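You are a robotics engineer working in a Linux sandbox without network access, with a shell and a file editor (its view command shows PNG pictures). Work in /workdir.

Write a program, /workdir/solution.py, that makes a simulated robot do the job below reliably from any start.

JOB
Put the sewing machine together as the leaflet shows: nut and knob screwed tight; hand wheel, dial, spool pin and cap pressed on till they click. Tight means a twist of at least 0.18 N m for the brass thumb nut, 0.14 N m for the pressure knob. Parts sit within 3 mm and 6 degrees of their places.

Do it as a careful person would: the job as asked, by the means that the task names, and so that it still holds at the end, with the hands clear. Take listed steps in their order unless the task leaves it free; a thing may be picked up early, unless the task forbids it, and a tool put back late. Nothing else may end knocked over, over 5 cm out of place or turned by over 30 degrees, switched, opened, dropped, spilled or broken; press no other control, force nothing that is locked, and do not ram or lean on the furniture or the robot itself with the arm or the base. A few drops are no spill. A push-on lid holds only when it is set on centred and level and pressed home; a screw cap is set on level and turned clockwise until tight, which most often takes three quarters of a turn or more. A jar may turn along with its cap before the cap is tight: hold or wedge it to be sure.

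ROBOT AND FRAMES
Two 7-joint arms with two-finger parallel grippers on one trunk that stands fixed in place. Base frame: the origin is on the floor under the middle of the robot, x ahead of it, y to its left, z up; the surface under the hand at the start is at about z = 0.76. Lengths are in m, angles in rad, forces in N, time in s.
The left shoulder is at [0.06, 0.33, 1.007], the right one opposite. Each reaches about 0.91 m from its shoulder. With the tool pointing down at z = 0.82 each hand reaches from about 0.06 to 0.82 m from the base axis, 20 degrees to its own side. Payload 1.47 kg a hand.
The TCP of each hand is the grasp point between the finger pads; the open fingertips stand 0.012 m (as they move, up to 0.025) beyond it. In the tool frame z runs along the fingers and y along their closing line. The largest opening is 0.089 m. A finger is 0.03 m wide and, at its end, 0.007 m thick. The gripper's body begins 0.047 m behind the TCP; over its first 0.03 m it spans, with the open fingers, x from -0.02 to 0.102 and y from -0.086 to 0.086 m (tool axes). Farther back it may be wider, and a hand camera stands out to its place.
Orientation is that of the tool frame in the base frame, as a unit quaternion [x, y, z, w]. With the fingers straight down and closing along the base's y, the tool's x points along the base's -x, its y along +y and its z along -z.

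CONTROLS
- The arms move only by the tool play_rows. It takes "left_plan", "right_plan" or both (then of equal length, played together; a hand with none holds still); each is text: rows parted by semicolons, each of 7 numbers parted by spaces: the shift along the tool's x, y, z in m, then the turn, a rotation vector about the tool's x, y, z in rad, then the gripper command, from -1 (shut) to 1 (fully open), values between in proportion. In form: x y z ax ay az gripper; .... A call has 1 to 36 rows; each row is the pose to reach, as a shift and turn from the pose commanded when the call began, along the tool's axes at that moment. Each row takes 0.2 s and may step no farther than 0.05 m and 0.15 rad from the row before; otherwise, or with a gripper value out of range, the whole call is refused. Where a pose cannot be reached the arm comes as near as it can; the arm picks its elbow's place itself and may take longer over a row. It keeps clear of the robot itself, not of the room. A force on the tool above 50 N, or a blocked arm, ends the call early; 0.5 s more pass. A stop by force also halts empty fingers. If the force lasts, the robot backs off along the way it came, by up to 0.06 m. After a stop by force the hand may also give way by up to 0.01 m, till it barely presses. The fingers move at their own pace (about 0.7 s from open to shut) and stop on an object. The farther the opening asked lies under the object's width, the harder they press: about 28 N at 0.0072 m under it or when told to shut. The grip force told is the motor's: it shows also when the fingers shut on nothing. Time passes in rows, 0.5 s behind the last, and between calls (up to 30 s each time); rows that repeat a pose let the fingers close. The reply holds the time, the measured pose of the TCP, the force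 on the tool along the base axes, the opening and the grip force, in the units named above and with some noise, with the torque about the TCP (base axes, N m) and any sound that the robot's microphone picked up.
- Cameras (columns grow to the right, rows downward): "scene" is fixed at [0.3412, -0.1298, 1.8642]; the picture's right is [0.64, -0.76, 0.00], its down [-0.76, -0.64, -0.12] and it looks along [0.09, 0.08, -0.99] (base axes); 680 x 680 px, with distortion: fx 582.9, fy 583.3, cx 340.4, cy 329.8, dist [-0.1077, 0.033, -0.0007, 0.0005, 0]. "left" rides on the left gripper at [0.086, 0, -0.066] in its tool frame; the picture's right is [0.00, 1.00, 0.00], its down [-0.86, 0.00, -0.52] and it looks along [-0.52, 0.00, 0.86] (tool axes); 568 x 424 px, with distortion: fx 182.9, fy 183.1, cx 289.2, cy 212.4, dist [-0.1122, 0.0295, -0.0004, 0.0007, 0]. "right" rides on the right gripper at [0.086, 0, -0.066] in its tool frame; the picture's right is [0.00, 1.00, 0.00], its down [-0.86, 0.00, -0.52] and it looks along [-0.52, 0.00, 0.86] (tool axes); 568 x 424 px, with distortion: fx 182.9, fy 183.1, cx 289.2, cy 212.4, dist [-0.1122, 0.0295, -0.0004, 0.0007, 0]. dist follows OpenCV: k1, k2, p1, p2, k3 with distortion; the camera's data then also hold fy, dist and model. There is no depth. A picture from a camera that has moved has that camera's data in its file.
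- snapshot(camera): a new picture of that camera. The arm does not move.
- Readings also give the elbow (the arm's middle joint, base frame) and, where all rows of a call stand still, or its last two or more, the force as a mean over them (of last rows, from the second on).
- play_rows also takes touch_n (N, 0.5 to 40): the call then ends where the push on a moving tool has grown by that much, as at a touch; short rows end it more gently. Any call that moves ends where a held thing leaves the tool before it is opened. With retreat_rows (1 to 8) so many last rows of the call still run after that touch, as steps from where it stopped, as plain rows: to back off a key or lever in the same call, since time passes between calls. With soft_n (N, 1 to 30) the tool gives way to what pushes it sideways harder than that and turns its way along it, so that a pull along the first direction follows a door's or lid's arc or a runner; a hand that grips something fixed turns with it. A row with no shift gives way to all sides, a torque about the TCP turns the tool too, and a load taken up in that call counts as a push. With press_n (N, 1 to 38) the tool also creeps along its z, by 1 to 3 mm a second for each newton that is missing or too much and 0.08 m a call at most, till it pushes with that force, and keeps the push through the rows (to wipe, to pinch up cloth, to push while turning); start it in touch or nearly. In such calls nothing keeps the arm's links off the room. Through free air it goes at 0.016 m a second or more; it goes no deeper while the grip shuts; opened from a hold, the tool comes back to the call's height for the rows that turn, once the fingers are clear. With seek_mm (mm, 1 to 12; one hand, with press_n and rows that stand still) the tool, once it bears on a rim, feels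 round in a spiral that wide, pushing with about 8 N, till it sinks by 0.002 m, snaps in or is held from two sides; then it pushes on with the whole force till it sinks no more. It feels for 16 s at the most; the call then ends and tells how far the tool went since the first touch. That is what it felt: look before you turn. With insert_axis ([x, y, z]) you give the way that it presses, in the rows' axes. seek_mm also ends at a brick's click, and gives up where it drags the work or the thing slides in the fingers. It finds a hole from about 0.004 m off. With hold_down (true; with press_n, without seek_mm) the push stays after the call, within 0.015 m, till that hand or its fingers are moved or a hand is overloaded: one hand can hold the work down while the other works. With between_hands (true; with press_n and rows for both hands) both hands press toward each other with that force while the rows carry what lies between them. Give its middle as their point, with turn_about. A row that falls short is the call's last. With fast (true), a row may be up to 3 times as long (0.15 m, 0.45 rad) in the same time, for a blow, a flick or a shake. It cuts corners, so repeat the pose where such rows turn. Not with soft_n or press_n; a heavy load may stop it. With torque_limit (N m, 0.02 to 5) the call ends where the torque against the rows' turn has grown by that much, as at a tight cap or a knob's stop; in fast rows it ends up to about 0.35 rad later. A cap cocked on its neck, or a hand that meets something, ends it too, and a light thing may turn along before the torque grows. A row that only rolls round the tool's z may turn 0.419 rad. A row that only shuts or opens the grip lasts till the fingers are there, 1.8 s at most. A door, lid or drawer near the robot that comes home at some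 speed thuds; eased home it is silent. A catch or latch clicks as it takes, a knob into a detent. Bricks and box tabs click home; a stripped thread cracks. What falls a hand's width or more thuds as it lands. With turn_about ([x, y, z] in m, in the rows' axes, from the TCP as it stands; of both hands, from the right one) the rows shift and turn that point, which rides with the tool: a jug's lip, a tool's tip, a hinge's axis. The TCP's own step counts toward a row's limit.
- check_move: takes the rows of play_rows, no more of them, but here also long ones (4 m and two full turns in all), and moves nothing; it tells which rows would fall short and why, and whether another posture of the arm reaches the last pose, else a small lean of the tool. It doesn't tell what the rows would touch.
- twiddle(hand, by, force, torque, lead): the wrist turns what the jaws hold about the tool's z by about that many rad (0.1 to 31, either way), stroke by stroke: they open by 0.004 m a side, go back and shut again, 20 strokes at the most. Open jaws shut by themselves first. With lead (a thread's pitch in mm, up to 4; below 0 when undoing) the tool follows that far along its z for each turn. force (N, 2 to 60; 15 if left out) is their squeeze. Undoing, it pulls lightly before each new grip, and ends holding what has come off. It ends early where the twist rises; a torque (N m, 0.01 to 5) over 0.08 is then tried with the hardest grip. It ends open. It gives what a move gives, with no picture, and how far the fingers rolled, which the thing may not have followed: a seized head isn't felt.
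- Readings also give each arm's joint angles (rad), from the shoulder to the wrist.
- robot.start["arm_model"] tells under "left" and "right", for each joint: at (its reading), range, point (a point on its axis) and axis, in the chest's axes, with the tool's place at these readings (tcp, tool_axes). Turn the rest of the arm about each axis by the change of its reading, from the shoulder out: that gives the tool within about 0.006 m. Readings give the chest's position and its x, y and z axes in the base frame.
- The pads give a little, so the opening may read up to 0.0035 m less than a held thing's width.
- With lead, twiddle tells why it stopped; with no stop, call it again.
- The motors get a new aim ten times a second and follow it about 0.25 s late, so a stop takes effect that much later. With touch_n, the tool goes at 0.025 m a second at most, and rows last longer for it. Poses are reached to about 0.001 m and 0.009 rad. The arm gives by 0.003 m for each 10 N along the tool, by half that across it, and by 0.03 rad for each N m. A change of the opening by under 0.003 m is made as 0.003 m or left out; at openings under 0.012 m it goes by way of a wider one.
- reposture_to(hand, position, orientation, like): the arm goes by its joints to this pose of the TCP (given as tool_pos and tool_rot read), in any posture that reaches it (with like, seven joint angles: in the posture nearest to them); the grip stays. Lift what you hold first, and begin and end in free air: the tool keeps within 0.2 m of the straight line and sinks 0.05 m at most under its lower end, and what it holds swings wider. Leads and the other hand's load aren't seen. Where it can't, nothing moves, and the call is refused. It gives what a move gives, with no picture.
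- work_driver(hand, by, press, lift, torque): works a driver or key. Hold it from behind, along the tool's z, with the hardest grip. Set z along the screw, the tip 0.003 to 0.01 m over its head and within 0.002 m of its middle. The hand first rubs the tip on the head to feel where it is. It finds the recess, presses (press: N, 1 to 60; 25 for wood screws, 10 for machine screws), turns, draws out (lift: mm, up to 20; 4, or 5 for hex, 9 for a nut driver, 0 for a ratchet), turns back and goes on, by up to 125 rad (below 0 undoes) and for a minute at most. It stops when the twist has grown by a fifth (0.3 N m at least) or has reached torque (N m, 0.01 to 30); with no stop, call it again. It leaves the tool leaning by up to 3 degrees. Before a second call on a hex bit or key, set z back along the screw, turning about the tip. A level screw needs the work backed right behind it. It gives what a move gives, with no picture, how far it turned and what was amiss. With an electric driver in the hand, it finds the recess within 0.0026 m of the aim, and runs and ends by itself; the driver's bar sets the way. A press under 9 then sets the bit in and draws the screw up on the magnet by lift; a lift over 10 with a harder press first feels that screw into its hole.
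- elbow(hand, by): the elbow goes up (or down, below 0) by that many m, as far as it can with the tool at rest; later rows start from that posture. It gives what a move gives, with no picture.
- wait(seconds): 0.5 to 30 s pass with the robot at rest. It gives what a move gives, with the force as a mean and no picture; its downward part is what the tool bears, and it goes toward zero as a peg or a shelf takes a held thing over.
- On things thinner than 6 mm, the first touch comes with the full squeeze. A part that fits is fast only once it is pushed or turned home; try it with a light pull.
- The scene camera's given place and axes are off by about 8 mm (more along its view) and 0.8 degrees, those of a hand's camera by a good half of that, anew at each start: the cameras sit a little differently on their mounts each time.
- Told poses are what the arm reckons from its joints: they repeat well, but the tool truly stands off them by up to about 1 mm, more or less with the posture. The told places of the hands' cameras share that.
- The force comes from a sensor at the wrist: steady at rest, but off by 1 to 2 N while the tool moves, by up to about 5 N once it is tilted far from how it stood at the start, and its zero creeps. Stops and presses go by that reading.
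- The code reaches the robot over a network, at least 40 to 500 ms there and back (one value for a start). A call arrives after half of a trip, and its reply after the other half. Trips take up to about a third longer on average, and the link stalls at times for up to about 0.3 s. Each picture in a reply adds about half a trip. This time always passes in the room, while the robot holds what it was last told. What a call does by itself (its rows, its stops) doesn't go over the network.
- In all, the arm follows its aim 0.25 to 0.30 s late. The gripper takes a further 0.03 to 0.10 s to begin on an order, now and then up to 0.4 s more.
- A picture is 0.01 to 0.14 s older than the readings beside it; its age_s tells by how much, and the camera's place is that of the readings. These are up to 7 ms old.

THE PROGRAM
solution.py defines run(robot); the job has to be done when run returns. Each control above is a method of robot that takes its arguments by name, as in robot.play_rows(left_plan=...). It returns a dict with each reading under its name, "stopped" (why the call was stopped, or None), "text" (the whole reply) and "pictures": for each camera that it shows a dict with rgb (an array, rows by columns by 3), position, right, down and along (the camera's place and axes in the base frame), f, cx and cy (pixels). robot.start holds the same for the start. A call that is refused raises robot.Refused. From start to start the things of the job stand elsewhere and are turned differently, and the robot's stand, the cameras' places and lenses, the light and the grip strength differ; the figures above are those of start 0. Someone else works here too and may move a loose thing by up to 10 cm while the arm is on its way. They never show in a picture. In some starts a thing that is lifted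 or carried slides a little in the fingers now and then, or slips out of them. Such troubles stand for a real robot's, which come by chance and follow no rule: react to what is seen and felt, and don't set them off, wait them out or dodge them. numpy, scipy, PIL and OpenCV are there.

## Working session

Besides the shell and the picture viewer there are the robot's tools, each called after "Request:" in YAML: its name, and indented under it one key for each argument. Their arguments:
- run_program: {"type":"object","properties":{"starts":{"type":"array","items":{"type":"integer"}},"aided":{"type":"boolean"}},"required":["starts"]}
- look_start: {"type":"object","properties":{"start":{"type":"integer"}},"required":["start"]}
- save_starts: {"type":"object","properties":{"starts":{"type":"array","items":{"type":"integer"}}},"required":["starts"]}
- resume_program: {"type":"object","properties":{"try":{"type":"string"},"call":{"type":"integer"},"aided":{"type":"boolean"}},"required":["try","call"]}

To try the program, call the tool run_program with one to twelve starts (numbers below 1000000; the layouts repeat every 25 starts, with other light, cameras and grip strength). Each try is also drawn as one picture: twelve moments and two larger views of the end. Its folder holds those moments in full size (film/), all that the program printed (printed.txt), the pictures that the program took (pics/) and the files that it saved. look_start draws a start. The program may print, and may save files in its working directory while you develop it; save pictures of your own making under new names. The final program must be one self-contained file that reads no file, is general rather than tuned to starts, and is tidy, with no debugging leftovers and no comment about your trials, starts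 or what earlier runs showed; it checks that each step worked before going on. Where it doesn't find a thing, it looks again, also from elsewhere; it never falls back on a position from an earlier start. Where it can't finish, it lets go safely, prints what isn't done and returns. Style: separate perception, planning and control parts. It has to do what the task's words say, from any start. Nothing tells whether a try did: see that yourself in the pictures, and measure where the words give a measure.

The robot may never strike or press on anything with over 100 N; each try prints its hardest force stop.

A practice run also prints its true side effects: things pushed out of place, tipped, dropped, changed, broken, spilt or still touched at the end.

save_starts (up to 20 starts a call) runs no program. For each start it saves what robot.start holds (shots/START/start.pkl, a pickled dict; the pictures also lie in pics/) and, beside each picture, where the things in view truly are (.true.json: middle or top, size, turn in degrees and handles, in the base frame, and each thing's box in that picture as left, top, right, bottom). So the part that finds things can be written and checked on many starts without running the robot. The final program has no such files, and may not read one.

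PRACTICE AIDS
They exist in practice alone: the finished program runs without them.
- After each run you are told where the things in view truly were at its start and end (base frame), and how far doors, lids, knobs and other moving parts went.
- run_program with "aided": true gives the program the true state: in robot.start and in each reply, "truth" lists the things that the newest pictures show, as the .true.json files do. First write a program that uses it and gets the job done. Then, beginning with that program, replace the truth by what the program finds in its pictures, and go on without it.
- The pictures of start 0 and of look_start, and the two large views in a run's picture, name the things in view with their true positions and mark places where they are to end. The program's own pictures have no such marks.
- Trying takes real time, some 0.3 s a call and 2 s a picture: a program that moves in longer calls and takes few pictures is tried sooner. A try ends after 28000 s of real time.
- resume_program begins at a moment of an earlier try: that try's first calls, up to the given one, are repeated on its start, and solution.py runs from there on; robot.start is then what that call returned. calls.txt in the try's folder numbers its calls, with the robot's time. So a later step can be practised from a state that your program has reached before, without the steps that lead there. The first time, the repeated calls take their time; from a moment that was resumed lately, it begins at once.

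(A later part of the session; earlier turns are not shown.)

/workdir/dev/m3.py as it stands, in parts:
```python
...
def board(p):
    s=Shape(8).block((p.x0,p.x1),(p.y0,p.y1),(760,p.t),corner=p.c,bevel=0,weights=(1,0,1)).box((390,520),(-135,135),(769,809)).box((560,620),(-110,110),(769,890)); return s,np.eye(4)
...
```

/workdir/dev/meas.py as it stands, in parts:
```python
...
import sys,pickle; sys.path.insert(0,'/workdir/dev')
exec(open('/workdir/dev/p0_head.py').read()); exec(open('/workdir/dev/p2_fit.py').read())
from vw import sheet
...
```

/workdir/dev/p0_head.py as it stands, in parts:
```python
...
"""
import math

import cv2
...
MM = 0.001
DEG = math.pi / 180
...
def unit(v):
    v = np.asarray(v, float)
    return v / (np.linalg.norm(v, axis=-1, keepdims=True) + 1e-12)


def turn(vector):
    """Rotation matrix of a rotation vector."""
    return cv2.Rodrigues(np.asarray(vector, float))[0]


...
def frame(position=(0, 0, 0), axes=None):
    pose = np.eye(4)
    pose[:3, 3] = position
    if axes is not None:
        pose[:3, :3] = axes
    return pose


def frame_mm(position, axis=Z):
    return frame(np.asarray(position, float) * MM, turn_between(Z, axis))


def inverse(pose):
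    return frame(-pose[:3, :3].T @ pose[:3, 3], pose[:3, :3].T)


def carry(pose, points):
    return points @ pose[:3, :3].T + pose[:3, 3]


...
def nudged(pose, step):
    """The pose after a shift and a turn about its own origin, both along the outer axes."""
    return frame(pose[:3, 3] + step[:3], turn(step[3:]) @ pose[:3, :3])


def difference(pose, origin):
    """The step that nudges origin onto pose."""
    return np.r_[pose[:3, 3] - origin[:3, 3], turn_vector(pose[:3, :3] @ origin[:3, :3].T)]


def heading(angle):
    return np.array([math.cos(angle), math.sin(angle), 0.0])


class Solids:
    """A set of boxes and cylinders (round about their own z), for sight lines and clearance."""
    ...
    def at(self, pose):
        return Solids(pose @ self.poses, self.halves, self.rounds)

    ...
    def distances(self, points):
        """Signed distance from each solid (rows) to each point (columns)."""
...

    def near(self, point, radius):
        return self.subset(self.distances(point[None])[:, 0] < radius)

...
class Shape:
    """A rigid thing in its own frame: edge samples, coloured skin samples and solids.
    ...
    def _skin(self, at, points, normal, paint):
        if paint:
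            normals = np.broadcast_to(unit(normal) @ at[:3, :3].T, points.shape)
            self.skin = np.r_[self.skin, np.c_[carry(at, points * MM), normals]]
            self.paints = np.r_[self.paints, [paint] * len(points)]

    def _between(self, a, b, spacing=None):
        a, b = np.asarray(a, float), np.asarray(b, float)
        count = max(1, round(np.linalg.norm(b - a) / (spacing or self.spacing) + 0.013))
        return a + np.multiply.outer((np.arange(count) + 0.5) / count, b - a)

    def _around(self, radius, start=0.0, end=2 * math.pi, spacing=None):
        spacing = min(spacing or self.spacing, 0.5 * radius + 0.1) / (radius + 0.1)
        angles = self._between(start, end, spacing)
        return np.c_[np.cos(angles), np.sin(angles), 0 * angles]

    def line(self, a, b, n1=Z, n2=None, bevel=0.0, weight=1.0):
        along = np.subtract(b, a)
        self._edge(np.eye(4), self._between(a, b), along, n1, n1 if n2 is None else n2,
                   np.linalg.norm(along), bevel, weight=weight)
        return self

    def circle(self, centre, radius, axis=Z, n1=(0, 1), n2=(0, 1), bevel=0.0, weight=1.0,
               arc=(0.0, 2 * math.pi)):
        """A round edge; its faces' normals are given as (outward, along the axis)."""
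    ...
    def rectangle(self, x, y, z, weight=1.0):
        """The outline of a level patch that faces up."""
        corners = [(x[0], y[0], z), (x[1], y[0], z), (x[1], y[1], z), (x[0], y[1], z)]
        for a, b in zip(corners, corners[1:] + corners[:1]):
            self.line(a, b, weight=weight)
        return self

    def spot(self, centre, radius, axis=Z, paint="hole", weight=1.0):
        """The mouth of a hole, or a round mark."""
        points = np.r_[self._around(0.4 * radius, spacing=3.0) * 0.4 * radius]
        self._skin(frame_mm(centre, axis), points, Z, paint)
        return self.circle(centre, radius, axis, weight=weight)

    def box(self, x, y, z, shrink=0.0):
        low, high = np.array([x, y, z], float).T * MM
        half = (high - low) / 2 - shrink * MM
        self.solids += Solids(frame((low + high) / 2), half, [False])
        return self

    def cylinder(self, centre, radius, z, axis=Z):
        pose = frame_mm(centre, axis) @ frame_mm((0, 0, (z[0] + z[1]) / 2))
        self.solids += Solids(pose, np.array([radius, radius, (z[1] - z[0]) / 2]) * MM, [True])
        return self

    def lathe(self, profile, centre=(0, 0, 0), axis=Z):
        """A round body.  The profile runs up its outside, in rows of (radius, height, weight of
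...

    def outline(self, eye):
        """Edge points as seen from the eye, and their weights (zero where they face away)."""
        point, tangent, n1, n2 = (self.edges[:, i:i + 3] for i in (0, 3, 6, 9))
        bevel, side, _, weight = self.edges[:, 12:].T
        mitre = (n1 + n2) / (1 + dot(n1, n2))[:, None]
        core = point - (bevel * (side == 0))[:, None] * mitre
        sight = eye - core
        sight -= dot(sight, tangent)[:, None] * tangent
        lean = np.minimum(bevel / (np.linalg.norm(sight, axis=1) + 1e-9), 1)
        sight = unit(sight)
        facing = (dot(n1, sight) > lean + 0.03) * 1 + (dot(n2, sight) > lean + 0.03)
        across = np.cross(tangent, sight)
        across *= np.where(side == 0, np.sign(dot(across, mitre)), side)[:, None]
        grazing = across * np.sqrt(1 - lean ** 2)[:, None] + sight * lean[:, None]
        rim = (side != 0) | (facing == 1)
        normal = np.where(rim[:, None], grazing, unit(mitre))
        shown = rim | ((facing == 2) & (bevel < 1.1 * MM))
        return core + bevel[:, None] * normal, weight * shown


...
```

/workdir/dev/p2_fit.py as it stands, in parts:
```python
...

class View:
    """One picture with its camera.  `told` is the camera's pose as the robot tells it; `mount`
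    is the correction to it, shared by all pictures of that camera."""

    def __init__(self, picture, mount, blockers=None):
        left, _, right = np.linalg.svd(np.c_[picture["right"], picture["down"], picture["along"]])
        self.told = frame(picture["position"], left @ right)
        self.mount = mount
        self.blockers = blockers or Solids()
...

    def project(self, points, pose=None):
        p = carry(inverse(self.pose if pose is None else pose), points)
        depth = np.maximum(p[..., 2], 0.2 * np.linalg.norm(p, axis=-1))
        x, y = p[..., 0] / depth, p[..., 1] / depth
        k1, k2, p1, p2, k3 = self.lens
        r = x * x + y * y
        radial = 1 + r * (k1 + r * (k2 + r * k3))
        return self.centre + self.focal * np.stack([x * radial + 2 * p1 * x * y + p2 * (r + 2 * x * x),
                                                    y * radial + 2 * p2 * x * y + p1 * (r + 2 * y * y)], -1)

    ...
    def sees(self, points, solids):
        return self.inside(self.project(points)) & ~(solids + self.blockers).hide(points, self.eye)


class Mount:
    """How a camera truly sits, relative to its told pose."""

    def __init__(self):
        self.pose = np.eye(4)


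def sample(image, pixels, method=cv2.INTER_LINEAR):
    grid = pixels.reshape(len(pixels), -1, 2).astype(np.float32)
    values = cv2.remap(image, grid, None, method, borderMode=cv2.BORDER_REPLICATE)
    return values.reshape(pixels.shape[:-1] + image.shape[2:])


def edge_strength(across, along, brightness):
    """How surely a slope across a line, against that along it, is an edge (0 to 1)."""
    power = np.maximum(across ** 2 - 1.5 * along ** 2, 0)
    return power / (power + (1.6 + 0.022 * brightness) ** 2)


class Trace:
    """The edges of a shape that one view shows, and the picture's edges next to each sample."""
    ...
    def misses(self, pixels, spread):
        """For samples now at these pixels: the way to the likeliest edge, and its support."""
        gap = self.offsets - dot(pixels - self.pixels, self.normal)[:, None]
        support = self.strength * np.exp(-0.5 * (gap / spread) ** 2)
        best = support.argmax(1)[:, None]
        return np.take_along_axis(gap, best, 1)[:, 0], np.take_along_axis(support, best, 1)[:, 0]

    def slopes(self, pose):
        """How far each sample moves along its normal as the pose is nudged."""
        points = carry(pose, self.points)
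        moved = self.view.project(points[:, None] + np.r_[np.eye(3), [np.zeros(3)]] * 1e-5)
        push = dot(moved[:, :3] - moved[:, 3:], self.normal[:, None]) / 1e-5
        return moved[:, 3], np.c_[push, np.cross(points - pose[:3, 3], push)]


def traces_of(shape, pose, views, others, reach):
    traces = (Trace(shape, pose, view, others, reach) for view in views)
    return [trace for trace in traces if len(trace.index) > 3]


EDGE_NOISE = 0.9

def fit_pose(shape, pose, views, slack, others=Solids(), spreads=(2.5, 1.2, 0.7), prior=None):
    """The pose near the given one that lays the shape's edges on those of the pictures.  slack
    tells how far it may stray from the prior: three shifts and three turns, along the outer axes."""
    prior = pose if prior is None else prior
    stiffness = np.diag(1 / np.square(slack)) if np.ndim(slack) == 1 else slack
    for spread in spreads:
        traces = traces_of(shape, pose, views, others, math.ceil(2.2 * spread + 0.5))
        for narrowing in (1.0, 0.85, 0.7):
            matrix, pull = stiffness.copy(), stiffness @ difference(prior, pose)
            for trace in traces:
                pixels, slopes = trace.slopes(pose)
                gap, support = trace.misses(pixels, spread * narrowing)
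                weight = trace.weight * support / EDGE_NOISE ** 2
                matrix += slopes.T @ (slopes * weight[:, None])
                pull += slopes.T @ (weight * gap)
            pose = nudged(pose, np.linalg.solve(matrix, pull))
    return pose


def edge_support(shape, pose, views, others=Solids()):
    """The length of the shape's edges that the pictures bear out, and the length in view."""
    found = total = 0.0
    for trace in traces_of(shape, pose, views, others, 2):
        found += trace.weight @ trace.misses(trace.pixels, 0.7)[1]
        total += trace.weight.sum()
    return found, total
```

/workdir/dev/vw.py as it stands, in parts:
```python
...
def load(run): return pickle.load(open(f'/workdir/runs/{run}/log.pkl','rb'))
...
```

View /tmp/a.png

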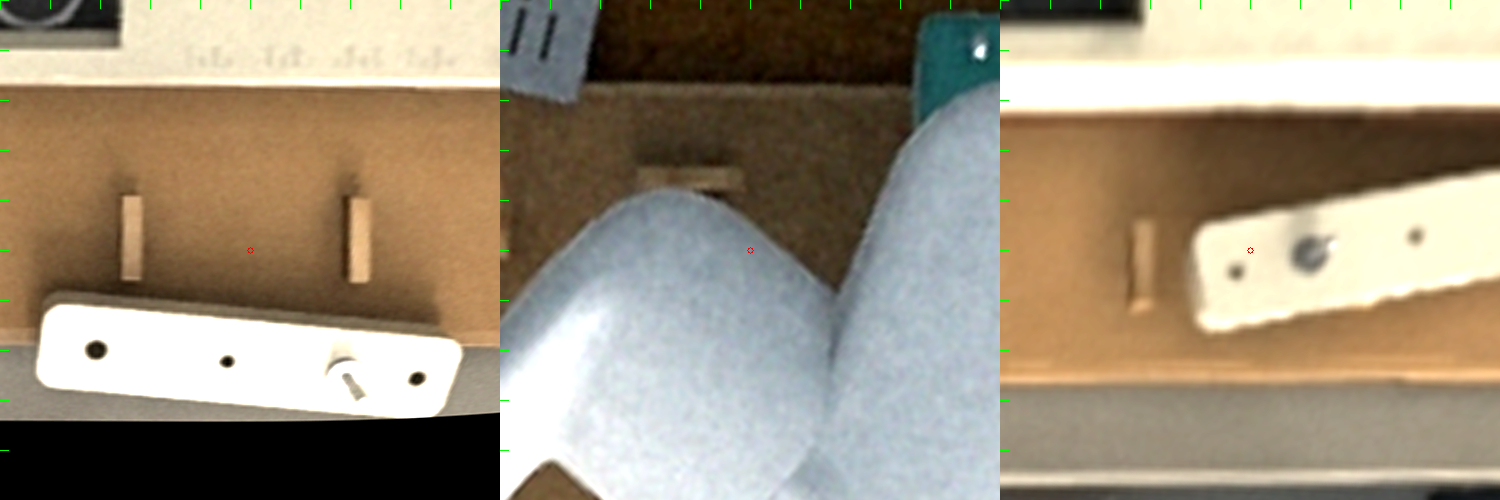

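```bash
cd /workdir/dev; python - <<'E'
s=open('p0_head.py').read()
s=s.replace('''def heading(angle):''','''def nearest_rotation(matrix):
    left, _, right = np.linalg.svd(matrix)
    return left @ right


def between(a, b, share):
    return nudged(a, share * difference(b, a))


def grid(*ranges):
    return np.stack(np.meshgrid(*ranges, indexing="ij"), -1).reshape(-1, len(ranges))


def heading(angle):''')
s=s.replace('''    def near(self, point, radius):''','''    def clearance(self, points):
        return self.distances(points).min(0, initial=1.0)

    def near(self, point, radius):''')
s=s.replace('''    def outline(self, eye):''','''    def patch(self, x, y, z, paint, spacing=6.0):
        """Repaints a level patch, seen from above; with no paint, it just wipes it."""
        sx, sy, _, _, _, up = self.skin.T
        keep = ~((sx > x[0] * MM) & (sx < x[1] * MM) & (sy > y[0] * MM) & (sy < y[1] * MM) & (up > 0.9))
        self.skin, self.paints = self.skin[keep], self.paints[keep]
        self._skin(np.eye(4), grid(self._between(*x, spacing), self._between(*y, spacing), [z]), Z, paint)
        return self

    def joined(self, other, pose):
        """This shape and another, which has that pose in its frame, as one."""
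        both = Shape(self.spacing)
        edges, skin = other.edges.copy(), other.skin.copy()
        for rows, directions in ((edges, (3, 6, 9)), (skin, (3,))):
            rows[:, :3] = carry(pose, rows[:, :3])
            for column in directions:
                rows[:, column:column + 3] = rows[:, column:column + 3] @ pose[:3, :3].T
        both.edges, both.skin = np.r_[self.edges, edges], np.r_[self.skin, skin]
        both.paints, both.solids = np.r_[self.paints, other.paints], self.solids + other.solids.at(pose)
        return both

    def hull(self):
        """Points spread over the whole surface."""
        return np.r_[self.edges[self.edges[:, 13] == 0, :3], self.skin[:, :3]]

    def outline(self, eye):''')
s=s.replace('''        points = np.r_[self._around(0.4 * radius, spacing=3.0) * 0.4 * radius]
''','''        points = self._around(0.4 * radius, spacing=3.0) * 0.4 * radius
''')
s=s.replace("import math\n","import functools\nimport math\n")
open('p0_head.py','w').write(s)
E
cat > p1_kit.py <<'E'


# The kit's frame lies on the board under the middle of the bed.  A part's frame lies in the face
# on which it is seated, and the part goes home along its own -z.

TABLE_HEIGHT = 0.76
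BOARD_THICKNESS = 9 * MM
BED_HEIGHT = 40 * MM


def board_shape():
    """The table, and the board with its rim and the racks that the parts come on."""
    s = Shape(8.0).box((-215, 700), (-900, 900), (-60, -9)).box((-170, 170), (-340, 340), (-30, 0))
    s.patch((-160, 160), (-330, 330), 0, "wood", 40).patch((-80, 170), (-150, 150), 0, None)
    for side in (-1, 1):
        s.box(sorted((165 * side, 170 * side)), (-340, 340), (-9, 3))
        s.box((-170, 170), sorted((335 * side, 340 * side)), (-9, 3))
        s.box((-142, -108), (45 * side - 3, 45 * side + 7), (0, 8))
        s.box((96 + 30 * side, 104 + 30 * side), (174, 216), (0, 8))
    s.box((-144, -126), (186, 214), (0, 4)).box((80, 142), (-236, -213), (0, 10))
    s.box((98, 122), (268, 292), (0, 112)).box((98, 122), (-297, -273), (0, 12.6))
    return s.box((103, 163), (29, 49), (0, 76)).cylinder((-125, -200, 0), 8, (0, 8))


def bed_shape():
    s = Shape(3.0).block((-65.1, 65.1), (-135.2, 135.2), (10, 40), "cream", 14.6, 0, (0, 0, 1), False)
    well = (54.9, 115.1)
    s.box((-65, 65), (-127, well[0]), (0, 40)).box((-57, 57), (-135, 0), (0, 40))
    s.box((-60, 60), (well[1], 135), (0, 40)).box((-48, 32), well, (0, 18.4))
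    s.box((-65, -54.5), (0, 125), (0, 40)).box((38.5, 65), (0, 125), (0, 40))
    s.box((-56, -48), well, (0, 36)).box((32, 40), well, (0, 36))
    s.patch((-57, 41), (52, 118), 40, None).patch((-46, 30), (57, 113), 18.4, "hole")
    s.rectangle((-54.5, 38.5), well, 40).rectangle((-48, 32), well, 18.4, 0.3)
    for x in (-48, 32):
        s.line((x, well[0], 36), (x, well[1], 36), weight=0.5)
    s.circle((-26, 85, 23), 19.15).circle((-26, 85, 23), 16.55).cylinder((-26, 85, 0), 19.15, (18, 23))
    for y in (77, 93):
        s.cylinder((14, y, 0), 2.1, (18, 26))
    s.box((-15, 39), (-114, -56), (40, 49.7))
    s.rectangle((-15, 39), (-114, -56), 49.7, 0.3).rectangle((-12, 36), (-111, -59), 49.7, 0.3)
    return s.lathe([(3.95, 52, 0, None), (3.95, 179.5, 1, None), (0, 179.5, 0, None)], (12, -85, 0))


def case_shape():
    return Shape(1.5).lathe([(0, 0, 0, "black"), (14.6, 0, 0.5, None), (15.9, 1.4, 0.5, "black"),
                             (15.9, 9, 1, "black"), (11.05, 9, 0.5, None), (11.05, 2, 0, "black"),
                             (0, 2, 0, None)])


def dog_shape():
    s = Shape(1.5).block((-10, 10), (-13.9, 13.9), (0, 12.9), "brass", 1.5, 0.5)
    for y in (-13, 0, 13):
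        s.patch((-9.5, 9.5), (y - 1.8, y + 1.8), 15, None).box((-9, 9), (y - 0.9, y + 0.9), (12, 15))
        s.line((-9, y, 14.5), (9, y, 14.5), weight=0.3)
    for y in (-8, 8):
        s.patch((-3.3, 3.3), (y - 3.3, y + 3.3), 12.9, None)
    for y, (z, up) in ((y, end) for y in (-8, 8) for end in ((12.9, Z), (0, -Z))):
        s.spot((0, y, z), 2.76, up)
    return s


def bobbin_shape():
    s = Shape(1.5).lathe([(3.4, 0, 0, "steel"), (10.1, 0, 1, None), (10.1, 0.8, 0, None),
                          (9.3, 0.8, 0, "pink"), (9.3, 11.2, 0, None), (10.1, 11.2, 0, None),
                          (10.1, 12, 1, "steel"), (3.4, 12, 0, None)])
    return s.spot((0, 0, 12), 2.95).spot((0, 0, 0), 2.95, -Z)


def plate_shape():
    s = Shape(3.0).block((-45.8, 45.8), (-29.3, 29.3), (0, 4.2), "steel", 0.5, 0.5)
    s.block((-35, 5), (-22, -14), (4.2, 16.8), "steel", 1, 1, (0.5, 1, 1))
    for y in (-12.5, 0, 12.5):
        s.patch((11, 33), (y - 2, y + 2), 4.2, None).rectangle((12, 32.3), (y - 1.44, y + 1.44), 4.2)
    return s.spot((6, 0, 4.2), 2.0)


def arm_shape():
    s = Shape(3.0).block((-22.2, 22.2), (-24, 156), (76.4, 115.5), "teal", 4.8, 4.8, (0, 0, 1))
    for side in (-1, 1):
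        s.line((22.2 * side, 36, 76.4), (22.2 * side, 148.4, 76.4), side * X, -Z, 1.5)
    s.block((-22.2, 22.2), (-24, 24), (0, 112), "teal", 4.8, 0, (0.3, 1, 0))
    s.block((-28.6, 28.6), (148.4, 192.3), (43, 120.6), "teal", 6.6, 6.6)
    s.patch((-11, 11), (15, 113), 115.5, None)
    s.rectangle((-9.9, 9.9), (16.6, 111.6), 115.5).rectangle((-3.1, 3.1), (16.6, 111.6), 115.5)
    s.spot((0, 0, 115.5), 4.63).spot((-14.3, 170.3, 120.6), 3.75).circle((-14.3, 170.3, 120.6), 5.95)
    s.spot((-22.2, 104.8, 94.5), 3.42, -X).spot((0, -24, 90), 4.4, -Y)
    s.lathe([(2.7, 120.6, 0, None), (2.7, 131.6, 1, None), (0, 131.6, 0, None)], (15.6, 170.2, 0))
    s.lathe([(2.6, 115.5, 0, None), (2.6, 121.3, 0, None), (1, 123.3, 1, None)], (0, 128.1, 0))
    return s.box((-20, 20), (158, 182), (2, 43))


def cover_shape():
    s = Shape(3.0).block((-19.1, 19.1), (-22.1, 142.1), (0, 10), "cream", 8.3)
    s.patch((-8, 8), (90, 106), 10, None)
    for y, radius in ((0, 4.6), (52, 3.17), (128, 3.5)):
        s.patch((-radius, radius), (y - radius, y + radius), 10, None).spot((0, y, 10), radius)
    s.spot((0, 0, 0), 4.6, -Z).spot((0, 128, 0), 3.5, -Z)
    return s.lathe([(6.9, 10, 0, None), (6.9, 12.9, 1, "steel"), (2.48, 12.9, 0, "steel"),
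                    (2.48, 25.2, 0, None), (1.2, 27.2, 1, None), (0, 27.2, 0, None)], (0, 98, 0))


def knob_shape():
    return Shape(1.5).lathe([(0, 0, 0, "black"), (11.8, 0, 0.5, None), (12.5, 0.7, 0.5, "black"),
                             (12.5, 12.5, 1, "black"), (10.9, 16.3, 1, "black"), (0, 16.3, 0, None)])


def nut_shape():
    s = Shape(1.5).lathe([(4.6, 0, 0, "brass"), (9, 0, 0.5, "brass"), (9, 4.6, 0, "brass"),
                          (13.5, 4.6, 1, "brass"), (13.5, 13.35, 0, None), (12.85, 14, 1, "brass"),
                          (4.6, 14, 0, None)])
    return s.spot((0, 0, 14), 4.1).spot((0, 0, 0), 4.1, -Z)


def bar_shape():
    return Shape(1.5).lathe([(0, -108, 0, None), (0.8, -108, 0, None), (0.8, -85, 0, None),
                             (3, -85, 0, "steel"), (3, 0, 0, None), (7, 0, 1, "steel"),
                             (7, 15, 1, None), (5, 17, 1, "steel"), (0, 17, 0, None)])


def pin_shape():
    return Shape(1.5).lathe([(0, -9, 0, None), (1.5, -9, 0.5, None), (2.8, -7, 0, "steel"),
                             (2.8, 0, 0, None), (8, 0, 1, None), (8, 3.5, 1, "steel"),
                             (3.05, 3.5, 0, "steel"), (3.05, 46, 0, None), (2.1, 48, 0, "steel"),
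                             (2.1, 55, 0, None), (1, 56.5, 1, None), (0, 56.5, 0, None)])


def dial_shape():
    return Shape(1.5).lathe([(0, -10.5, 0, None), (1.5, -10.5, 1, None), (3, -8.5, 0, "steel"),
                             (3, 0, 0, "red"), (13.9, 0, 1, "red"), (13.9, 17.3, 0, None),
                             (12.9, 19.3, 1, "red"), (0, 19.3, 0, None)])


def wheel_shape():
    s = Shape(2.0).lathe([(0, -13, 0, None), (2, -13, 1, None), (3.7, -11, 0, "steel"),
                          (3.7, 0, 0, "cream"), (32.9, 0, 1, "cream"), (36, 3, 1, "steel"),
                          (36, 15.1, 1, "cream"), (32.9, 18.1, 1, "cream"), (0, 18.1, 0, None)])
    return s.circle((0, 0, 18.1), 27.8, weight=0.5)


def felt_shape():
    s = Shape(1.5).lathe([(4.2, 0, 0, "green"), (13.9, 0, 1, "green"), (13.9, 4, 1, "green"),
                          (4.2, 4, 0, None)])
    return s.spot((0, 0, 4), 3.6, paint=None).spot((0, 0, 0), 3.6, -Z, None)


def reel_shape():
    s = Shape(1.5).lathe([(4, 0, 0, None), (12.4, 0, 1, None), (12.4, 2, 0, "pink"),
                          (12.4, 38, 0, None), (12.4, 40, 1, None), (4, 40, 0, None)])
    for z, up in ((40, Z), (0, -Z)):
        s.spot((0, 0, z), 3.5, up).circle((0, 0, z), 11, up, weight=0.5)
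    return s


def cap_shape():
    s = Shape(1.5).lathe([(3, 0, 0, "white"), (12.05, 0, 1, "white"), (12.05, 8.6, 1, "white"),
                          (10.1, 12, 1, "white"), (0, 12, 0, None)])
    return s.spot((0, 0, 0), 2.4, -Z)


class Grip:
    """Two facing patches by which a part can be held.  In the grip's frame the fingers close
    along y, and the patches span x by z."""

    def __init__(self, width, z, x=(0, 0), y=0.0, spin=0.0):
        self.width = width * MM
        self.frame = frame((0, y * MM, 0), turn(Z * spin))
        spans = [np.linspace(a, b, min(max(round(2 * (b - a)), 1), 40)) for a, b in (x, z)]
        self.patch = grid(spans[0], [0], spans[1]) * MM


class Part:
    """A piece of the machine: how it looks and is held, where it comes and where it belongs.

    spins: in how many turns about its z it is the same; flips: either end may be up.
    rack: its pose in the kit as packed, if it has one; seat: its pose on its carrier.
    depth: how far it slides to go home; fixing: None, "click", or the twist that it needs.
    """

    def __init__(self, name, shape, grips, carrier, seat, depth, rack=None, spins=24, flips=False,
                 fixing=None, balance=None):
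        self.name, self.shape, self.grips = name, shape, grips
        self.carrier, self.seat, self.depth, self.rack = carrier, seat, depth * MM, rack
        self.fixing, self.flips, self.round = fixing, flips, spins > 2
        self.hull = shape.hull()
        self.middle = (self.hull.min(0) + self.hull.max(0)) / 2
        self.radius = np.linalg.norm(self.hull - self.middle, axis=1).max()
        self.balance = self.middle if balance is None else np.array(balance) * MM
        self.spins = np.array([frame(axes=turn(Z * 2 * math.pi * i / spins)) for i in range(spins)])
        self.flip = frame(2 * self.middle[2] * Z, turn(Y * math.pi))
        self.pose = None
        self.fitted = False


def kit_parts():
    """The parts in the order of the leaflet."""
    by_x = math.pi / 2
    bobbin, bobbin_grips = bobbin_shape(), [Grip(20.2, (0, 12))]
    return [
        Part("bobbin case", case_shape(), [Grip(31.8, (1.5, 9))], "bed", frame_mm((-26, 85, 18.4)), 5),
        Part("feed dog", dog_shape(), [Grip(27.8, (1, 12.5), (-8, 8)), Grip(20, (1, 12.5), (-12, 12), 0, by_x)],
             "bed", frame_mm((14, 85, 18.4)), 8, spins=2),
        Part("lower bobbin", bobbin, bobbin_grips, "bed", frame_mm((-26, 85, 20.4)), 7, flips=True),
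        Part("needle plate", plate_shape(), [Grip(8, (5, 16), (-34, 4), -18)], "bed",
             frame_mm((-8, 85, 36)), 4, frame_mm((100, 195, 8)), spins=1),
        Part("machine arm", arm_shape(), [Grip(44.4, (82, 111), (30, 140), 0, by_x)], "bed",
             frame_mm((12, -85, 40)), 139.5, frame_mm((133, -85, 0)), spins=1, balance=(0, 79, 80)),
        Part("top cover", cover_shape(), [Grip(38.2, (0, 10), (-10, 130), 0, by_x)], "machine arm",
             frame_mm((0, 0, 115.5)), 24, frame_mm((-125, -58, 8)), spins=1),
        Part("pressure knob", knob_shape(), [Grip(25, (1, 12.5))], "machine arm",
             frame_mm((15.6, 170.2, 120.6)), 11, fixing=0.14),
        Part("brass thumb nut", nut_shape(), [Grip(27, (4.6, 13.3))], "top cover",
             frame_mm((0, 0, 10)), 14, fixing=0.18),
        Part("needle bar", bar_shape(), [Grip(14, (0, 15))], "machine arm",
             frame_mm((-14.3, 170.3, 120.6)), 108, frame_mm((110, 280, 112.3)), balance=(0, 0, 0)),
        Part("spool pin", pin_shape(), [Grip(6.1, (5, 45))], "top cover", frame_mm((0, 52, 10)), 9,
             frame_mm((110, -285, 13)), fixing="click"),
        Part("tension dial", dial_shape(), [Grip(27.8, (0, 17))], "machine arm",
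             frame_mm((-22.2, 104.8, 94.5), -X), 10.5, frame_mm((-125.3, 200, 14), -X), fixing="click"),
        Part("hand wheel", wheel_shape(), [Grip(72, (3, 15))], "machine arm",
             frame_mm((0, -24, 90), -Y), 13, frame_mm((111, -215.4, 36.3), -Y), fixing="click"),
        Part("winder bobbin", bobbin, bobbin_grips, "top cover", frame_mm((0, 98, 12.9)), 14.3, flips=True),
        Part("felt pad", felt_shape(), [Grip(27.8, (0, 4))], "spool pin", frame_mm((0, 0, 3.5)), 53,
             frame_mm((-125, -200, 8)), flips=True),
        Part("cotton reel", reel_shape(), [Grip(24.8, (2, 38))], "spool pin", frame_mm((0, 0, 7.5)), 49,
             flips=True),
        Part("spool cap", cap_shape(), [Grip(24.1, (0, 8.6))], "spool pin", frame_mm((0, 0, 47.5)), 9,
             fixing="click"),
    ]


LENS = frame((0.0863, 0, -0.0666), turn(-Y * math.asin(0.517)) @ turn(Z * math.pi / 2))
FULL_OPENING = 0.089


def finger_reach(width):
    """How far the fingertips stand beyond the TCP; they swing forward as they shut."""
    return math.sqrt(0.055 ** 2 - (width / 2 - 0.0089) ** 2) - 0.0306


@functools.lru_cache(maxsize=None)
def gripper_boxes(width):
    """The hand at an opening in whole millimetres: boxes in the tool frame, each with the
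    margin that is to be kept round it."""
    tip, inner = finger_reach(width * MM) / MM, width / 2
    boxes = []
    for side in (-1, 1):
        for x, y, z, margin in ((15, (0, 7), (-13, 0), 0), (15, (0, 12), (-42, -13), 0),
                                (14, (0, 20), (-58, -42), 1.5), (8, (10, 34), (-70, -50), 3),
                                (8, (25, 50 - 0.2 * inner), (-88, -60), 3)):
            boxes.append(((-x, x), sorted((side * (inner + y[0]), side * (inner + y[1]))),
                          (tip + z[0], tip + z[1]), margin))
    return boxes + [((-22, 37), (-52, 52), (-80, -47), 4), ((-35, 38), (-50, 50), (-200, -80), 5),
                    ((-57, -30), (-18, 18), (-122, -80), 5), ((38, 80), (-8, 8), (-128, -88), 5),
                    ((74, 116), (-16, 16), (-100, -65), 5)]


@functools.lru_cache(maxsize=None)
def gripper_points(width):
    """Points over the hand's surface, with their margins."""
    points, margins = [], []
    for *spans, margin in gripper_boxes(width):
        ranges = [np.linspace(a, b, math.ceil((b - a) / (5 + 1.5 * margin)) + 1) for a, b in spans]
        block = grid(*ranges)
        points.append(block[((block == block.min(0)) | (block == block.max(0))).any(1)])
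        margins.append(np.full(len(points[-1]), margin))
    return np.concatenate(points) * MM, np.concatenate(margins) * MM


@functools.lru_cache(maxsize=None)
def gripper_solids(width):
    """What of a hand stands in its own camera's way."""
    shape = Shape()
    for x, y, z, _ in gripper_boxes(width)[:-2]:
        shape.box(x, y, z, -0.9)
    return shape.solids


class World:
    """What is known of the kit and its parts."""

    def __init__(self):
        self.board, self.bed = board_shape(), bed_shape()
        self.parts = {part.name: part for part in kit_parts()}
        self.kit = None
        self.robot = Solids()

    def solids(self, *left_out):
        solids = self.robot + self.board.solids.at(self.kit)
        if "bed" not in left_out:
            solids += self.bed.solids.at(self.kit)
        for part in self.parts.values():
            if part.pose is not None and part.name not in left_out:
                solids += part.shape.solids.at(part.pose)
        return solids

    def pose(self, name):
        return self.kit if name == "bed" else self.parts[name].pose

    def goal(self, part):
        return self.pose(part.carrier) @ part.seat
E
cat > lib.py <<'E'
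import sys,pickle,glob,json,time; sys.path.insert(0,'/workdir/dev')
for _f in sorted(glob.glob('/workdir/dev/p[0-9]*.py')): exec(compile(open(_f).read(),_f,'exec'))
from vw import sheet
np.set_printoptions(precision=2,suppress=True,linewidth=170)
def overlay(view,items,c,half,n=360,gain=1.3,others=Solids()):
    c=np.array(c); u=view.project(np.array([c]))[0]; r=half/np.linalg.norm(c-view.eye)*view.focal[0]/max(.6,unit(c-view.eye)@view.pose[:3,2]); s=n/(2*r)
    M=np.array([[s,0,n/2-s*u[0]],[0,s,n/2-s*u[1]]]); im=np.clip(cv2.warpAffine(view.rgb,M,(n,n),flags=cv2.INTER_CUBIC)*gain,0,255).astype(np.uint8)
    for shape,pose in items:
        t=Trace(shape,pose,view,others,2)
        if len(t.index)<1: continue
        g,sup=t.misses(t.pixels,.7)
        for p,q in zip(t.pixels,sup):
            cv2.circle(im,tuple(np.round((M@np.r_[p,1])*8).astype(int)),7,(0,255,0) if q>.4 else (255,0,0),-1,cv2.LINE_AA,3)
    return im
def mmdeg(d): return np.round(np.r_[d[:3]*1e3,d[3:]/DEG],2)
E
python - <<'E'
exec(open('/workdir/dev/lib.py').read())
t=time.time(); w=World(); print(time.time()-t); print(LENS)
for p in w.parts.values(): print(p.name,len(p.shape.edges),len(p.shape.skin),len(p.shape.solids.poses),p.middle*1e3,round(p.radius*1e3))
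print(len(gripper_points(30)[0]),finger_reach(0),finger_reach(.089),finger_reach(.03),len(w.bed.edges),len(w.bed.skin))
E
```

```text
0.13001203536987305
[[ 0.   -0.86 -0.52  0.09]
 [ 1.    0.    0.    0.  ]
 [ 0.   -0.52  0.86 -0.07]
 [ 0.    0.    0.    1.  ]]
bobbin case 253 308 1 [-0.01  0.    4.5 ] 17
feed dog 228 242 5 [0.   0.   7.25] 18
lower bobbin 126 144 3 [-0.01  0.    6.  ] 12
needle plate 336 393 2 [0.  0.  8.4] 55
machine arm 893 1502 7 [ 0.   84.15 65.8 ] 128
top cover 365 524 4 [ 0.  60.  13.6] 85
pressure knob 218 249 1 [-0.01  0.    8.15] 15
brass thumb nut 203 262 2 [-0.01  0.    7.  ] 15
needle bar 245 435 3 [ -0.02   0.   -33.24] 50
spool pin 172 242 4 [ 0.    0.   23.75] 33
tension dial 161 349 2 [-0.01  0.    4.4 ] 20
hand wheel 558 739 2 [-0.01  0.    2.55] 38
winder bobbin 126 144 3 [-0.01  0.    6.  ] 12
felt pad 156 143 1 [-0.01  0.    2.  ] 14
cotton reel 276 336 3 [ 0.  0. 20.] 24
spool cap 169 201 1 [-0.01  0.    6.  ] 13
1550 0.023675132427291228 0.011324217345109733 0.02406068056656448 809 2271
```

```bash
cd /workdir/dev; sed -i 's/- 0.0306$/- 0.0299/' p1_kit.py; python - <<'E'
s=open('p2_fit.py').read()
a=s.index('class View:'); b=s.index('    def project(self')
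s=s[:a]+'''# Each paint: its hue as log(red/green) and log(blue/green), the spread of both, and the least
# and greatest brightness that it shows, all relative to the bed's cream top.
PAINTS = {
    "cream": (0.0, 0.0, 0.08, 0.12, 0.5, 1.5),
    "white": (0.0, 0.05, 0.08, 0.12, 0.45, 1.8),
    "steel": (0.0, 0.1, 0.12, 0.2, 0.3, 2.0),
    "black": (0.0, 0.1, 0.15, 0.2, 0.0, 0.3),
    "hole": (0.0, 0.05, 0.3, 0.4, 0.0, 0.4),
    "wood": (0.27, -0.3, 0.1, 0.15, 0.25, 0.75),
    "brass": (0.27, -0.85, 0.12, 0.3, 0.25, 1.2),
    "teal": (-0.8, 0.05, 0.35, 0.15, 0.15, 0.8),
    "green": (-0.9, -0.6, 0.35, 0.25, 0.12, 0.6),
    "pink": (0.95, 0.45, 0.35, 0.25, 0.12, 0.8),
    "red": (1.2, 0.0, 0.35, 0.2, 0.12, 0.7),
}
DIRECTIONS = 8


class Camera:
    """What is learnt about a camera: how it truly sits on its mount, how the frame in which its
    poses are told lies in the common one, and the colour that it gives the bed."""

    def __init__(self):
        self.mount = np.eye(4)
        self.base = np.eye(4)
        self.white = None


class View:
    """One picture with its camera, and the solids that stood in its way."""

    def __init__(self, picture, camera, blockers=Solids()):
        axes = nearest_rotation(np.c_[picture["right"], picture["down"], picture["along"]])
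        self.told = frame(picture["position"], axes)
        self.camera = camera
        self.blockers = blockers.at(camera.base @ self.told @ inverse(LENS))
        self.focal = np.array([picture["f"], picture.get("fy", picture["f"])])
        self.centre = np.array([picture["cx"], picture["cy"]])
        self.lens = np.array(picture.get("dist", np.zeros(5)), float)
        self.rgb = np.asarray(picture["rgb"])

    @property
    def pose(self):
        return self.camera.base @ self.told @ self.camera.mount

    @property
    def eye(self):
        return self.pose[:3, 3]

    @functools.lru_cache(maxsize=16)
    def maps(self):
        """The smoothed picture and its slopes along columns and rows."""
        smooth = cv2.GaussianBlur(self.rgb.astype(np.float32), (0, 0), 0.6)
        return smooth, cv2.Scharr(smooth, -1, 1, 0) / 32, cv2.Scharr(smooth, -1, 0, 1) / 32

    @functools.lru_cache(maxsize=8)
    def layers(self):
        """How well each pixel suits an edge of each direction, then each paint (0 to 1)."""
        smooth, slope_x, slope_y = self.maps()
        xx, xy, yy = (dot(a, b) for a, b in ((slope_x, slope_x), (slope_x, slope_y), (slope_y, slope_y)))
        brightness, layers = smooth.mean(-1), []
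        for c, s, _ in (heading(math.pi * i / DIRECTIONS).tolist() for i in range(DIRECTIONS)):
            across = np.maximum(c * c * xx + 2 * c * s * xy + s * s * yy, 0)
            layers.append(edge_strength(np.sqrt(across), np.sqrt(np.abs(xx + yy - across)), brightness))
        white = self.camera.white
        if white is None:
            white = np.percentile(smooth[::4, ::4], 97, axis=(0, 1))
        tone = tones(smooth, white)
        return np.array(layers + [paint_match(tone, paint) for paint in PAINTS], np.float32)

'''+s[b:]
a=s.index('class Mount:'); b=s.index('def sample(')
s=s[:a]+'''def tones(rgb, white):
    """Hue (two numbers) and brightness of colours, on a log scale relative to the white."""
    red, green, blue = np.moveaxis(np.log(rgb / np.float32(white) + np.float32(0.04)), -1, 0)
    return red - green, blue - green, np.maximum(np.maximum(red, green), blue)


def paint_match(tone, paint):
    red, blue, red_spread, blue_spread, darkest, brightest = PAINTS[paint]
    light = tone[2] - np.clip(tone[2], math.log(darkest + 0.04), math.log(brightest + 0.04))
    miss = ((tone[0] - red) / red_spread) ** 2 + ((tone[1] - blue) / blue_spread) ** 2 + (light / 0.15) ** 2
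    return 1 / (1 + (miss / 4) ** 2)


'''+s[b:]
a=s.index('def fit_pose('); b=s.index('def edge_support(')
s=s[:a]+'''def slack(shift, turn_):
    """How far a pose may stray, in millimetres and degrees, along or about the outer axes."""
    return np.r_[np.broadcast_to(shift, 3) * MM, np.broadcast_to(turn_, 3) * DEG]


MOUNT_SLACK = slack(5, 0.6)


def fit_pose(shape, pose, views, stray, others=Solids(), spreads=(2.5, 1.2, 0.7), prior=None,
             camera=None):
    """The pose near the given one that lays the shape's edges on those of the pictures, straying
    little from the prior.  Where the views' camera is given, its mount is fitted as well."""
    prior = pose if prior is None else prior
    stiffness = 1 / np.square(np.r_[stray, MOUNT_SLACK] if camera else stray)
    for spread in spreads:
        traces = traces_of(shape, pose, views, others, math.ceil(2.2 * spread + 0.5))
        for narrowing in (1.0, 0.85, 0.7):
            back = difference(prior, pose)
            if camera:
                back = np.r_[back, difference(np.eye(4), camera.mount)]
            matrix, pull = np.diag(stiffness), stiffness * back
            for trace in traces:
                pixels, slopes = trace.slopes(pose, bool(camera))
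                gap, support = trace.misses(pixels, spread * narrowing)
                weight = trace.weight * support / EDGE_NOISE ** 2
                matrix += slopes.T @ (slopes * weight[:, None])
                pull += slopes.T @ (weight * gap)
            step = np.linalg.solve(matrix, pull)
            pose = nudged(pose, step[:6])
            if camera:
                camera.mount = camera.mount @ nudged(np.eye(4), step[6:])
    return pose


'''+s[b:]
s=s.replace('''    def slopes(self, pose):
        """How far each sample moves along its normal as the pose is nudged."""''','''    def slopes(self, pose, with_mount=False):
        """Where the samples are, and how far each moves along its normal as the pose (and the
        camera's mount) is nudged."""''')
s=s.replace('''        return moved[:, 3], np.c_[push, np.cross(points - pose[:3, 3], push)]
''','''        slopes = np.c_[push, np.cross(points - pose[:3, 3], push)]
        if with_mount:
            axes = self.view.pose[:3, :3]
            slopes = np.c_[slopes, -push @ axes, -np.cross(points - self.view.eye, push) @ axes]
        return moved[:, 3], slopes
''')
s=s[:s.index('def edge_support(')]+'''def visible_skin(shape, pose, view, others, most=80):
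    """Some of the skin samples that a view shows, their layers, and the pixels that each stands for."""
    eye = carry(inverse(pose), view.eye)
    sight = eye - shape.skin[:, :3]
    facing = dot(unit(sight), shape.skin[:, 3:])
    index = np.flatnonzero(facing > 0.2)
    share = min(1, most / max(len(index), 1))
    index = index[np.arange(len(index)) * 0.618 % 1 <= share]
    index = index[view.sees(carry(pose, shape.skin[index, :3]), shape.solids.at(pose) + others)]
    area = facing[index] * (2 * shape.spacing * MM * view.focal[0]) ** 2 / dot(sight[index], sight[index])
    layers = [DIRECTIONS + list(PAINTS).index(paint) for paint in shape.paints[index]]
    return shape.skin[index, :3], np.array(layers, int), area / share


def look_up(view, points, layers):
    """The values of those layers of the view at the points; 0.4, for no news, outside of it."""
    pixels = view.project(points)
    inside = view.inside(pixels, 0)
    pixels = (pixels * inside[..., None] + 0.5).astype(int)
    return np.where(inside, view.layers()[layers, pixels[..., 1], pixels[..., 0]], 0.4)


SKIN_WEIGHT = 0.25


def sweep(shape, pose, shifts, views, others=Solids(), edges=True):
    """The evidence for the shape at the pose with each of the shifts."""
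    evidence = np.zeros(len(shifts))
    for view in views:
        points, layers, weights = visible_skin(shape, pose, view, others, 60 if edges else 200)
        weights = weights * SKIN_WEIGHT
        if edges:
            trace = Trace(shape, pose, view, others)
            keep = slice(None, None, 1 + len(trace.points) // 90)
            angles = np.arctan2(trace.normal[keep, 1], trace.normal[keep, 0])
            points = np.r_[points, trace.points[keep]]
            layers = np.r_[layers, np.round(angles / math.pi * DIRECTIONS).astype(int) % DIRECTIONS]
            weights = np.r_[weights, trace.weight[keep] * keep.step]
        evidence += (look_up(view, carry(pose, points) + shifts[:, None], layers) - 0.4) @ weights
    return evidence


class Match:
    """How well the pictures bear out a shape at a pose."""

    def __init__(self, shape, pose, views, others=Solids()):
        self.pose = pose
        found = length = painted = area = 1e-9
        for trace in traces_of(shape, pose, views, others, 2):
            found += trace.weight @ trace.misses(trace.pixels, 0.7)[1]
            length += trace.weight.sum()
            points, layers, areas = visible_skin(shape, pose, trace.view, others)
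            painted += look_up(trace.view, carry(pose, points), layers) @ areas
            area += areas.sum()
        self.length = length
        self.edges, self.paint = found / (length + 1), painted / (area + 1)
        self.evidence = found - 0.4 * length + SKIN_WEIGHT * (painted - 0.4 * area)


def find_kit(world, views):
    """Where the kit roughly lies, by the colours of the board, the bed and the racked arm."""
    arm = world.parts["machine arm"]
    shape = Shape(10).joined(world.board, np.eye(4)).joined(world.bed, np.eye(4)).joined(arm.shape, arm.rack)
    up = np.flatnonzero(shape.skin[:, 5] > 0.9)
    chosen = np.concatenate([np.random.default_rng(0).choice(up[shape.paints[up] == paint], count)
                             for paint, count in (("cream", 50), ("hole", 15), ("teal", 35), ("wood", 40))])
    points = shape.skin[chosen, :3]
    layers = np.array([DIRECTIONS + list(PAINTS).index(paint) for paint in shape.paints[chosen]])
    centre, yaw = np.array([0.52, 0, TABLE_HEIGHT + BOARD_THICKNESS]), 0.0
    for reach, step, swing, pace in ((0.3, 0.02, 180, 10), (0.03, 0.005, 8, 2)):
        places = centre + grid(np.arange(-reach, reach + MM, step), np.arange(-reach, reach + MM, step), [0])
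        yaws = yaw + np.arange(-swing, swing + 1, pace) * DEG
        scores = np.array([sum(look_up(view, places[:, None] + points @ turn(Z * angle).T, layers).mean(1)
                               for view in views) / len(views) for angle in yaws])
        best = np.unravel_index(scores.argmax(), scores.shape)
        yaw, centre = yaws[best[0]], places[best[1]]
    return frame(centre, turn(Z * yaw)), scores.max()


def measure_white(world, views):
    """The colour that a camera gives the bed's top."""
    top = world.bed.skin[(world.bed.paints == "cream") & (world.bed.skin[:, 5] > 0.9), :3]
    points = carry(world.kit, top)
    colours = [sample(view.maps()[0], view.project(points))[view.sees(points, world.solids())] for view in views]
    return np.percentile(np.concatenate(colours), 70, axis=0)
'''
open('p2_fit.py','w').write(s)
E
cat > /tmp/k1.py <<'E'
exec(open('/workdir/dev/lib.py').read())
w=World()
for s in range(25):
    st=pickle.load(open(f'/workdir/shots/{s}/start.pkl','rb'))
    T=[t for t in json.load(open(f'/workdir/shots/{s}/pics/000_scene.true.json'))['things'] if t['name']=='machine arm'][0]['centre']
    k=np.array([T[0]-.133,T[1]+.001,.769]); out=[]
    V={c:View(st['pictures'][c],Camera()) for c in('scene','left','right')}
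    t=time.time()
    for vs in(['scene'],['scene','left','right']):
        P,sc=find_kit(w,[V[c] for c in vs]); out.append((mmdeg(difference(P,frame(k)))[[0,1,5]].tolist(),round(float(sc),2)))
    print(s,out,round(time.time()-t,1))
E
python /tmp/k1.py
```

```text
0 [([-5.0, 10.0, -6.0], 0.86), ([0.0, 5.0, -4.0], 0.85)] 4.1
1 [([-30.0, 30.0, 22.0], 0.74), ([0.0, 10.0, -2.0], 0.82)] 4.0
2 [([0.0, 0.0, 0.0], 0.93), ([-5.0, 0.0, 0.0], 0.85)] 4.0
3 [([0.0, 5.0, -4.0], 0.85), ([0.0, 5.0, -4.0], 0.87)] 4.0
4 [([40.0, 20.0, -2.0], 0.83), ([0.0, 10.0, -2.0], 0.71)] 4.0
5 [([-6.0, 55.0, -10.0], 0.81), ([-1.0, 5.0, -2.0], 0.78)] 3.4
6 [([-10.0, -5.0, 0.0], 0.92), ([-5.0, 0.0, -4.0], 0.83)] 3.4
7 [([10.0, -5.0, 0.0], 0.85), ([0.0, 5.0, -2.0], 0.84)] 3.3
8 [([9.0, -15.0, -2.0], 0.89), ([4.0, -10.0, -2.0], 0.83)] 3.2
9 [([-6.0, 5.0, 0.0], 0.93), ([-6.0, 5.0, -2.0], 0.85)] 3.3
10 [([15.0, 10.0, -4.0], 0.9), ([5.0, 0.0, -2.0], 0.78)] 3.4
11 [([5.0, 10.0, 0.0], 0.84), ([-5.0, 10.0, -4.0], 0.81)] 3.4
12 [([-10.0, -10.0, 0.0], 0.92), ([-5.0, -5.0, -2.0], 0.84)] 3.3
13 [([-16.0, -5.0, -2.0], 0.9), ([-11.0, -5.0, -2.0], 0.82)] 3.4
14 [([-11.0, 0.0, 0.0], 0.86), ([-11.0, -5.0, 0.0], 0.81)] 3.4
15 [([-10.0, 5.0, 2.0], 0.82), ([0.0, 5.0, -2.0], 0.85)] 3.4
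16 [([4.0, -10.0, 0.0], 0.91), ([-1.0, -10.0, -2.0], 0.8)] 3.3
17 [([14.0, -15.0, 0.0], 0.87), ([-11.0, 0.0, -2.0], 0.81)] 3.3
18 [([-15.0, 10.0, 2.0], 0.86), ([-10.0, 5.0, -2.0], 0.84)] 3.4
19 [([-25.0, -10.0, 2.0], 0.87), ([-15.0, -5.0, -2.0], 0.81)] 3.7
20 [([-6.0, 10.0, 0.0], 0.91), ([-1.0, 5.0, -2.0], 0.82)] 3.8
21 [([-1.0, 40.0, -2.0], 0.79), ([4.0, 25.0, -4.0], 0.77)] 3.6
22 [([5.0, -25.0, 2.0], 0.9), ([0.0, -10.0, -2.0], 0.79)] 3.8
23 [([15.0, 20.0, -4.0], 0.8), ([10.0, 5.0, -4.0], 0.79)] 3.7
24 [([10.0, 0.0, 2.0], 0.83), ([5.0, 0.0, -2.0], 0.82)] 3.7
```

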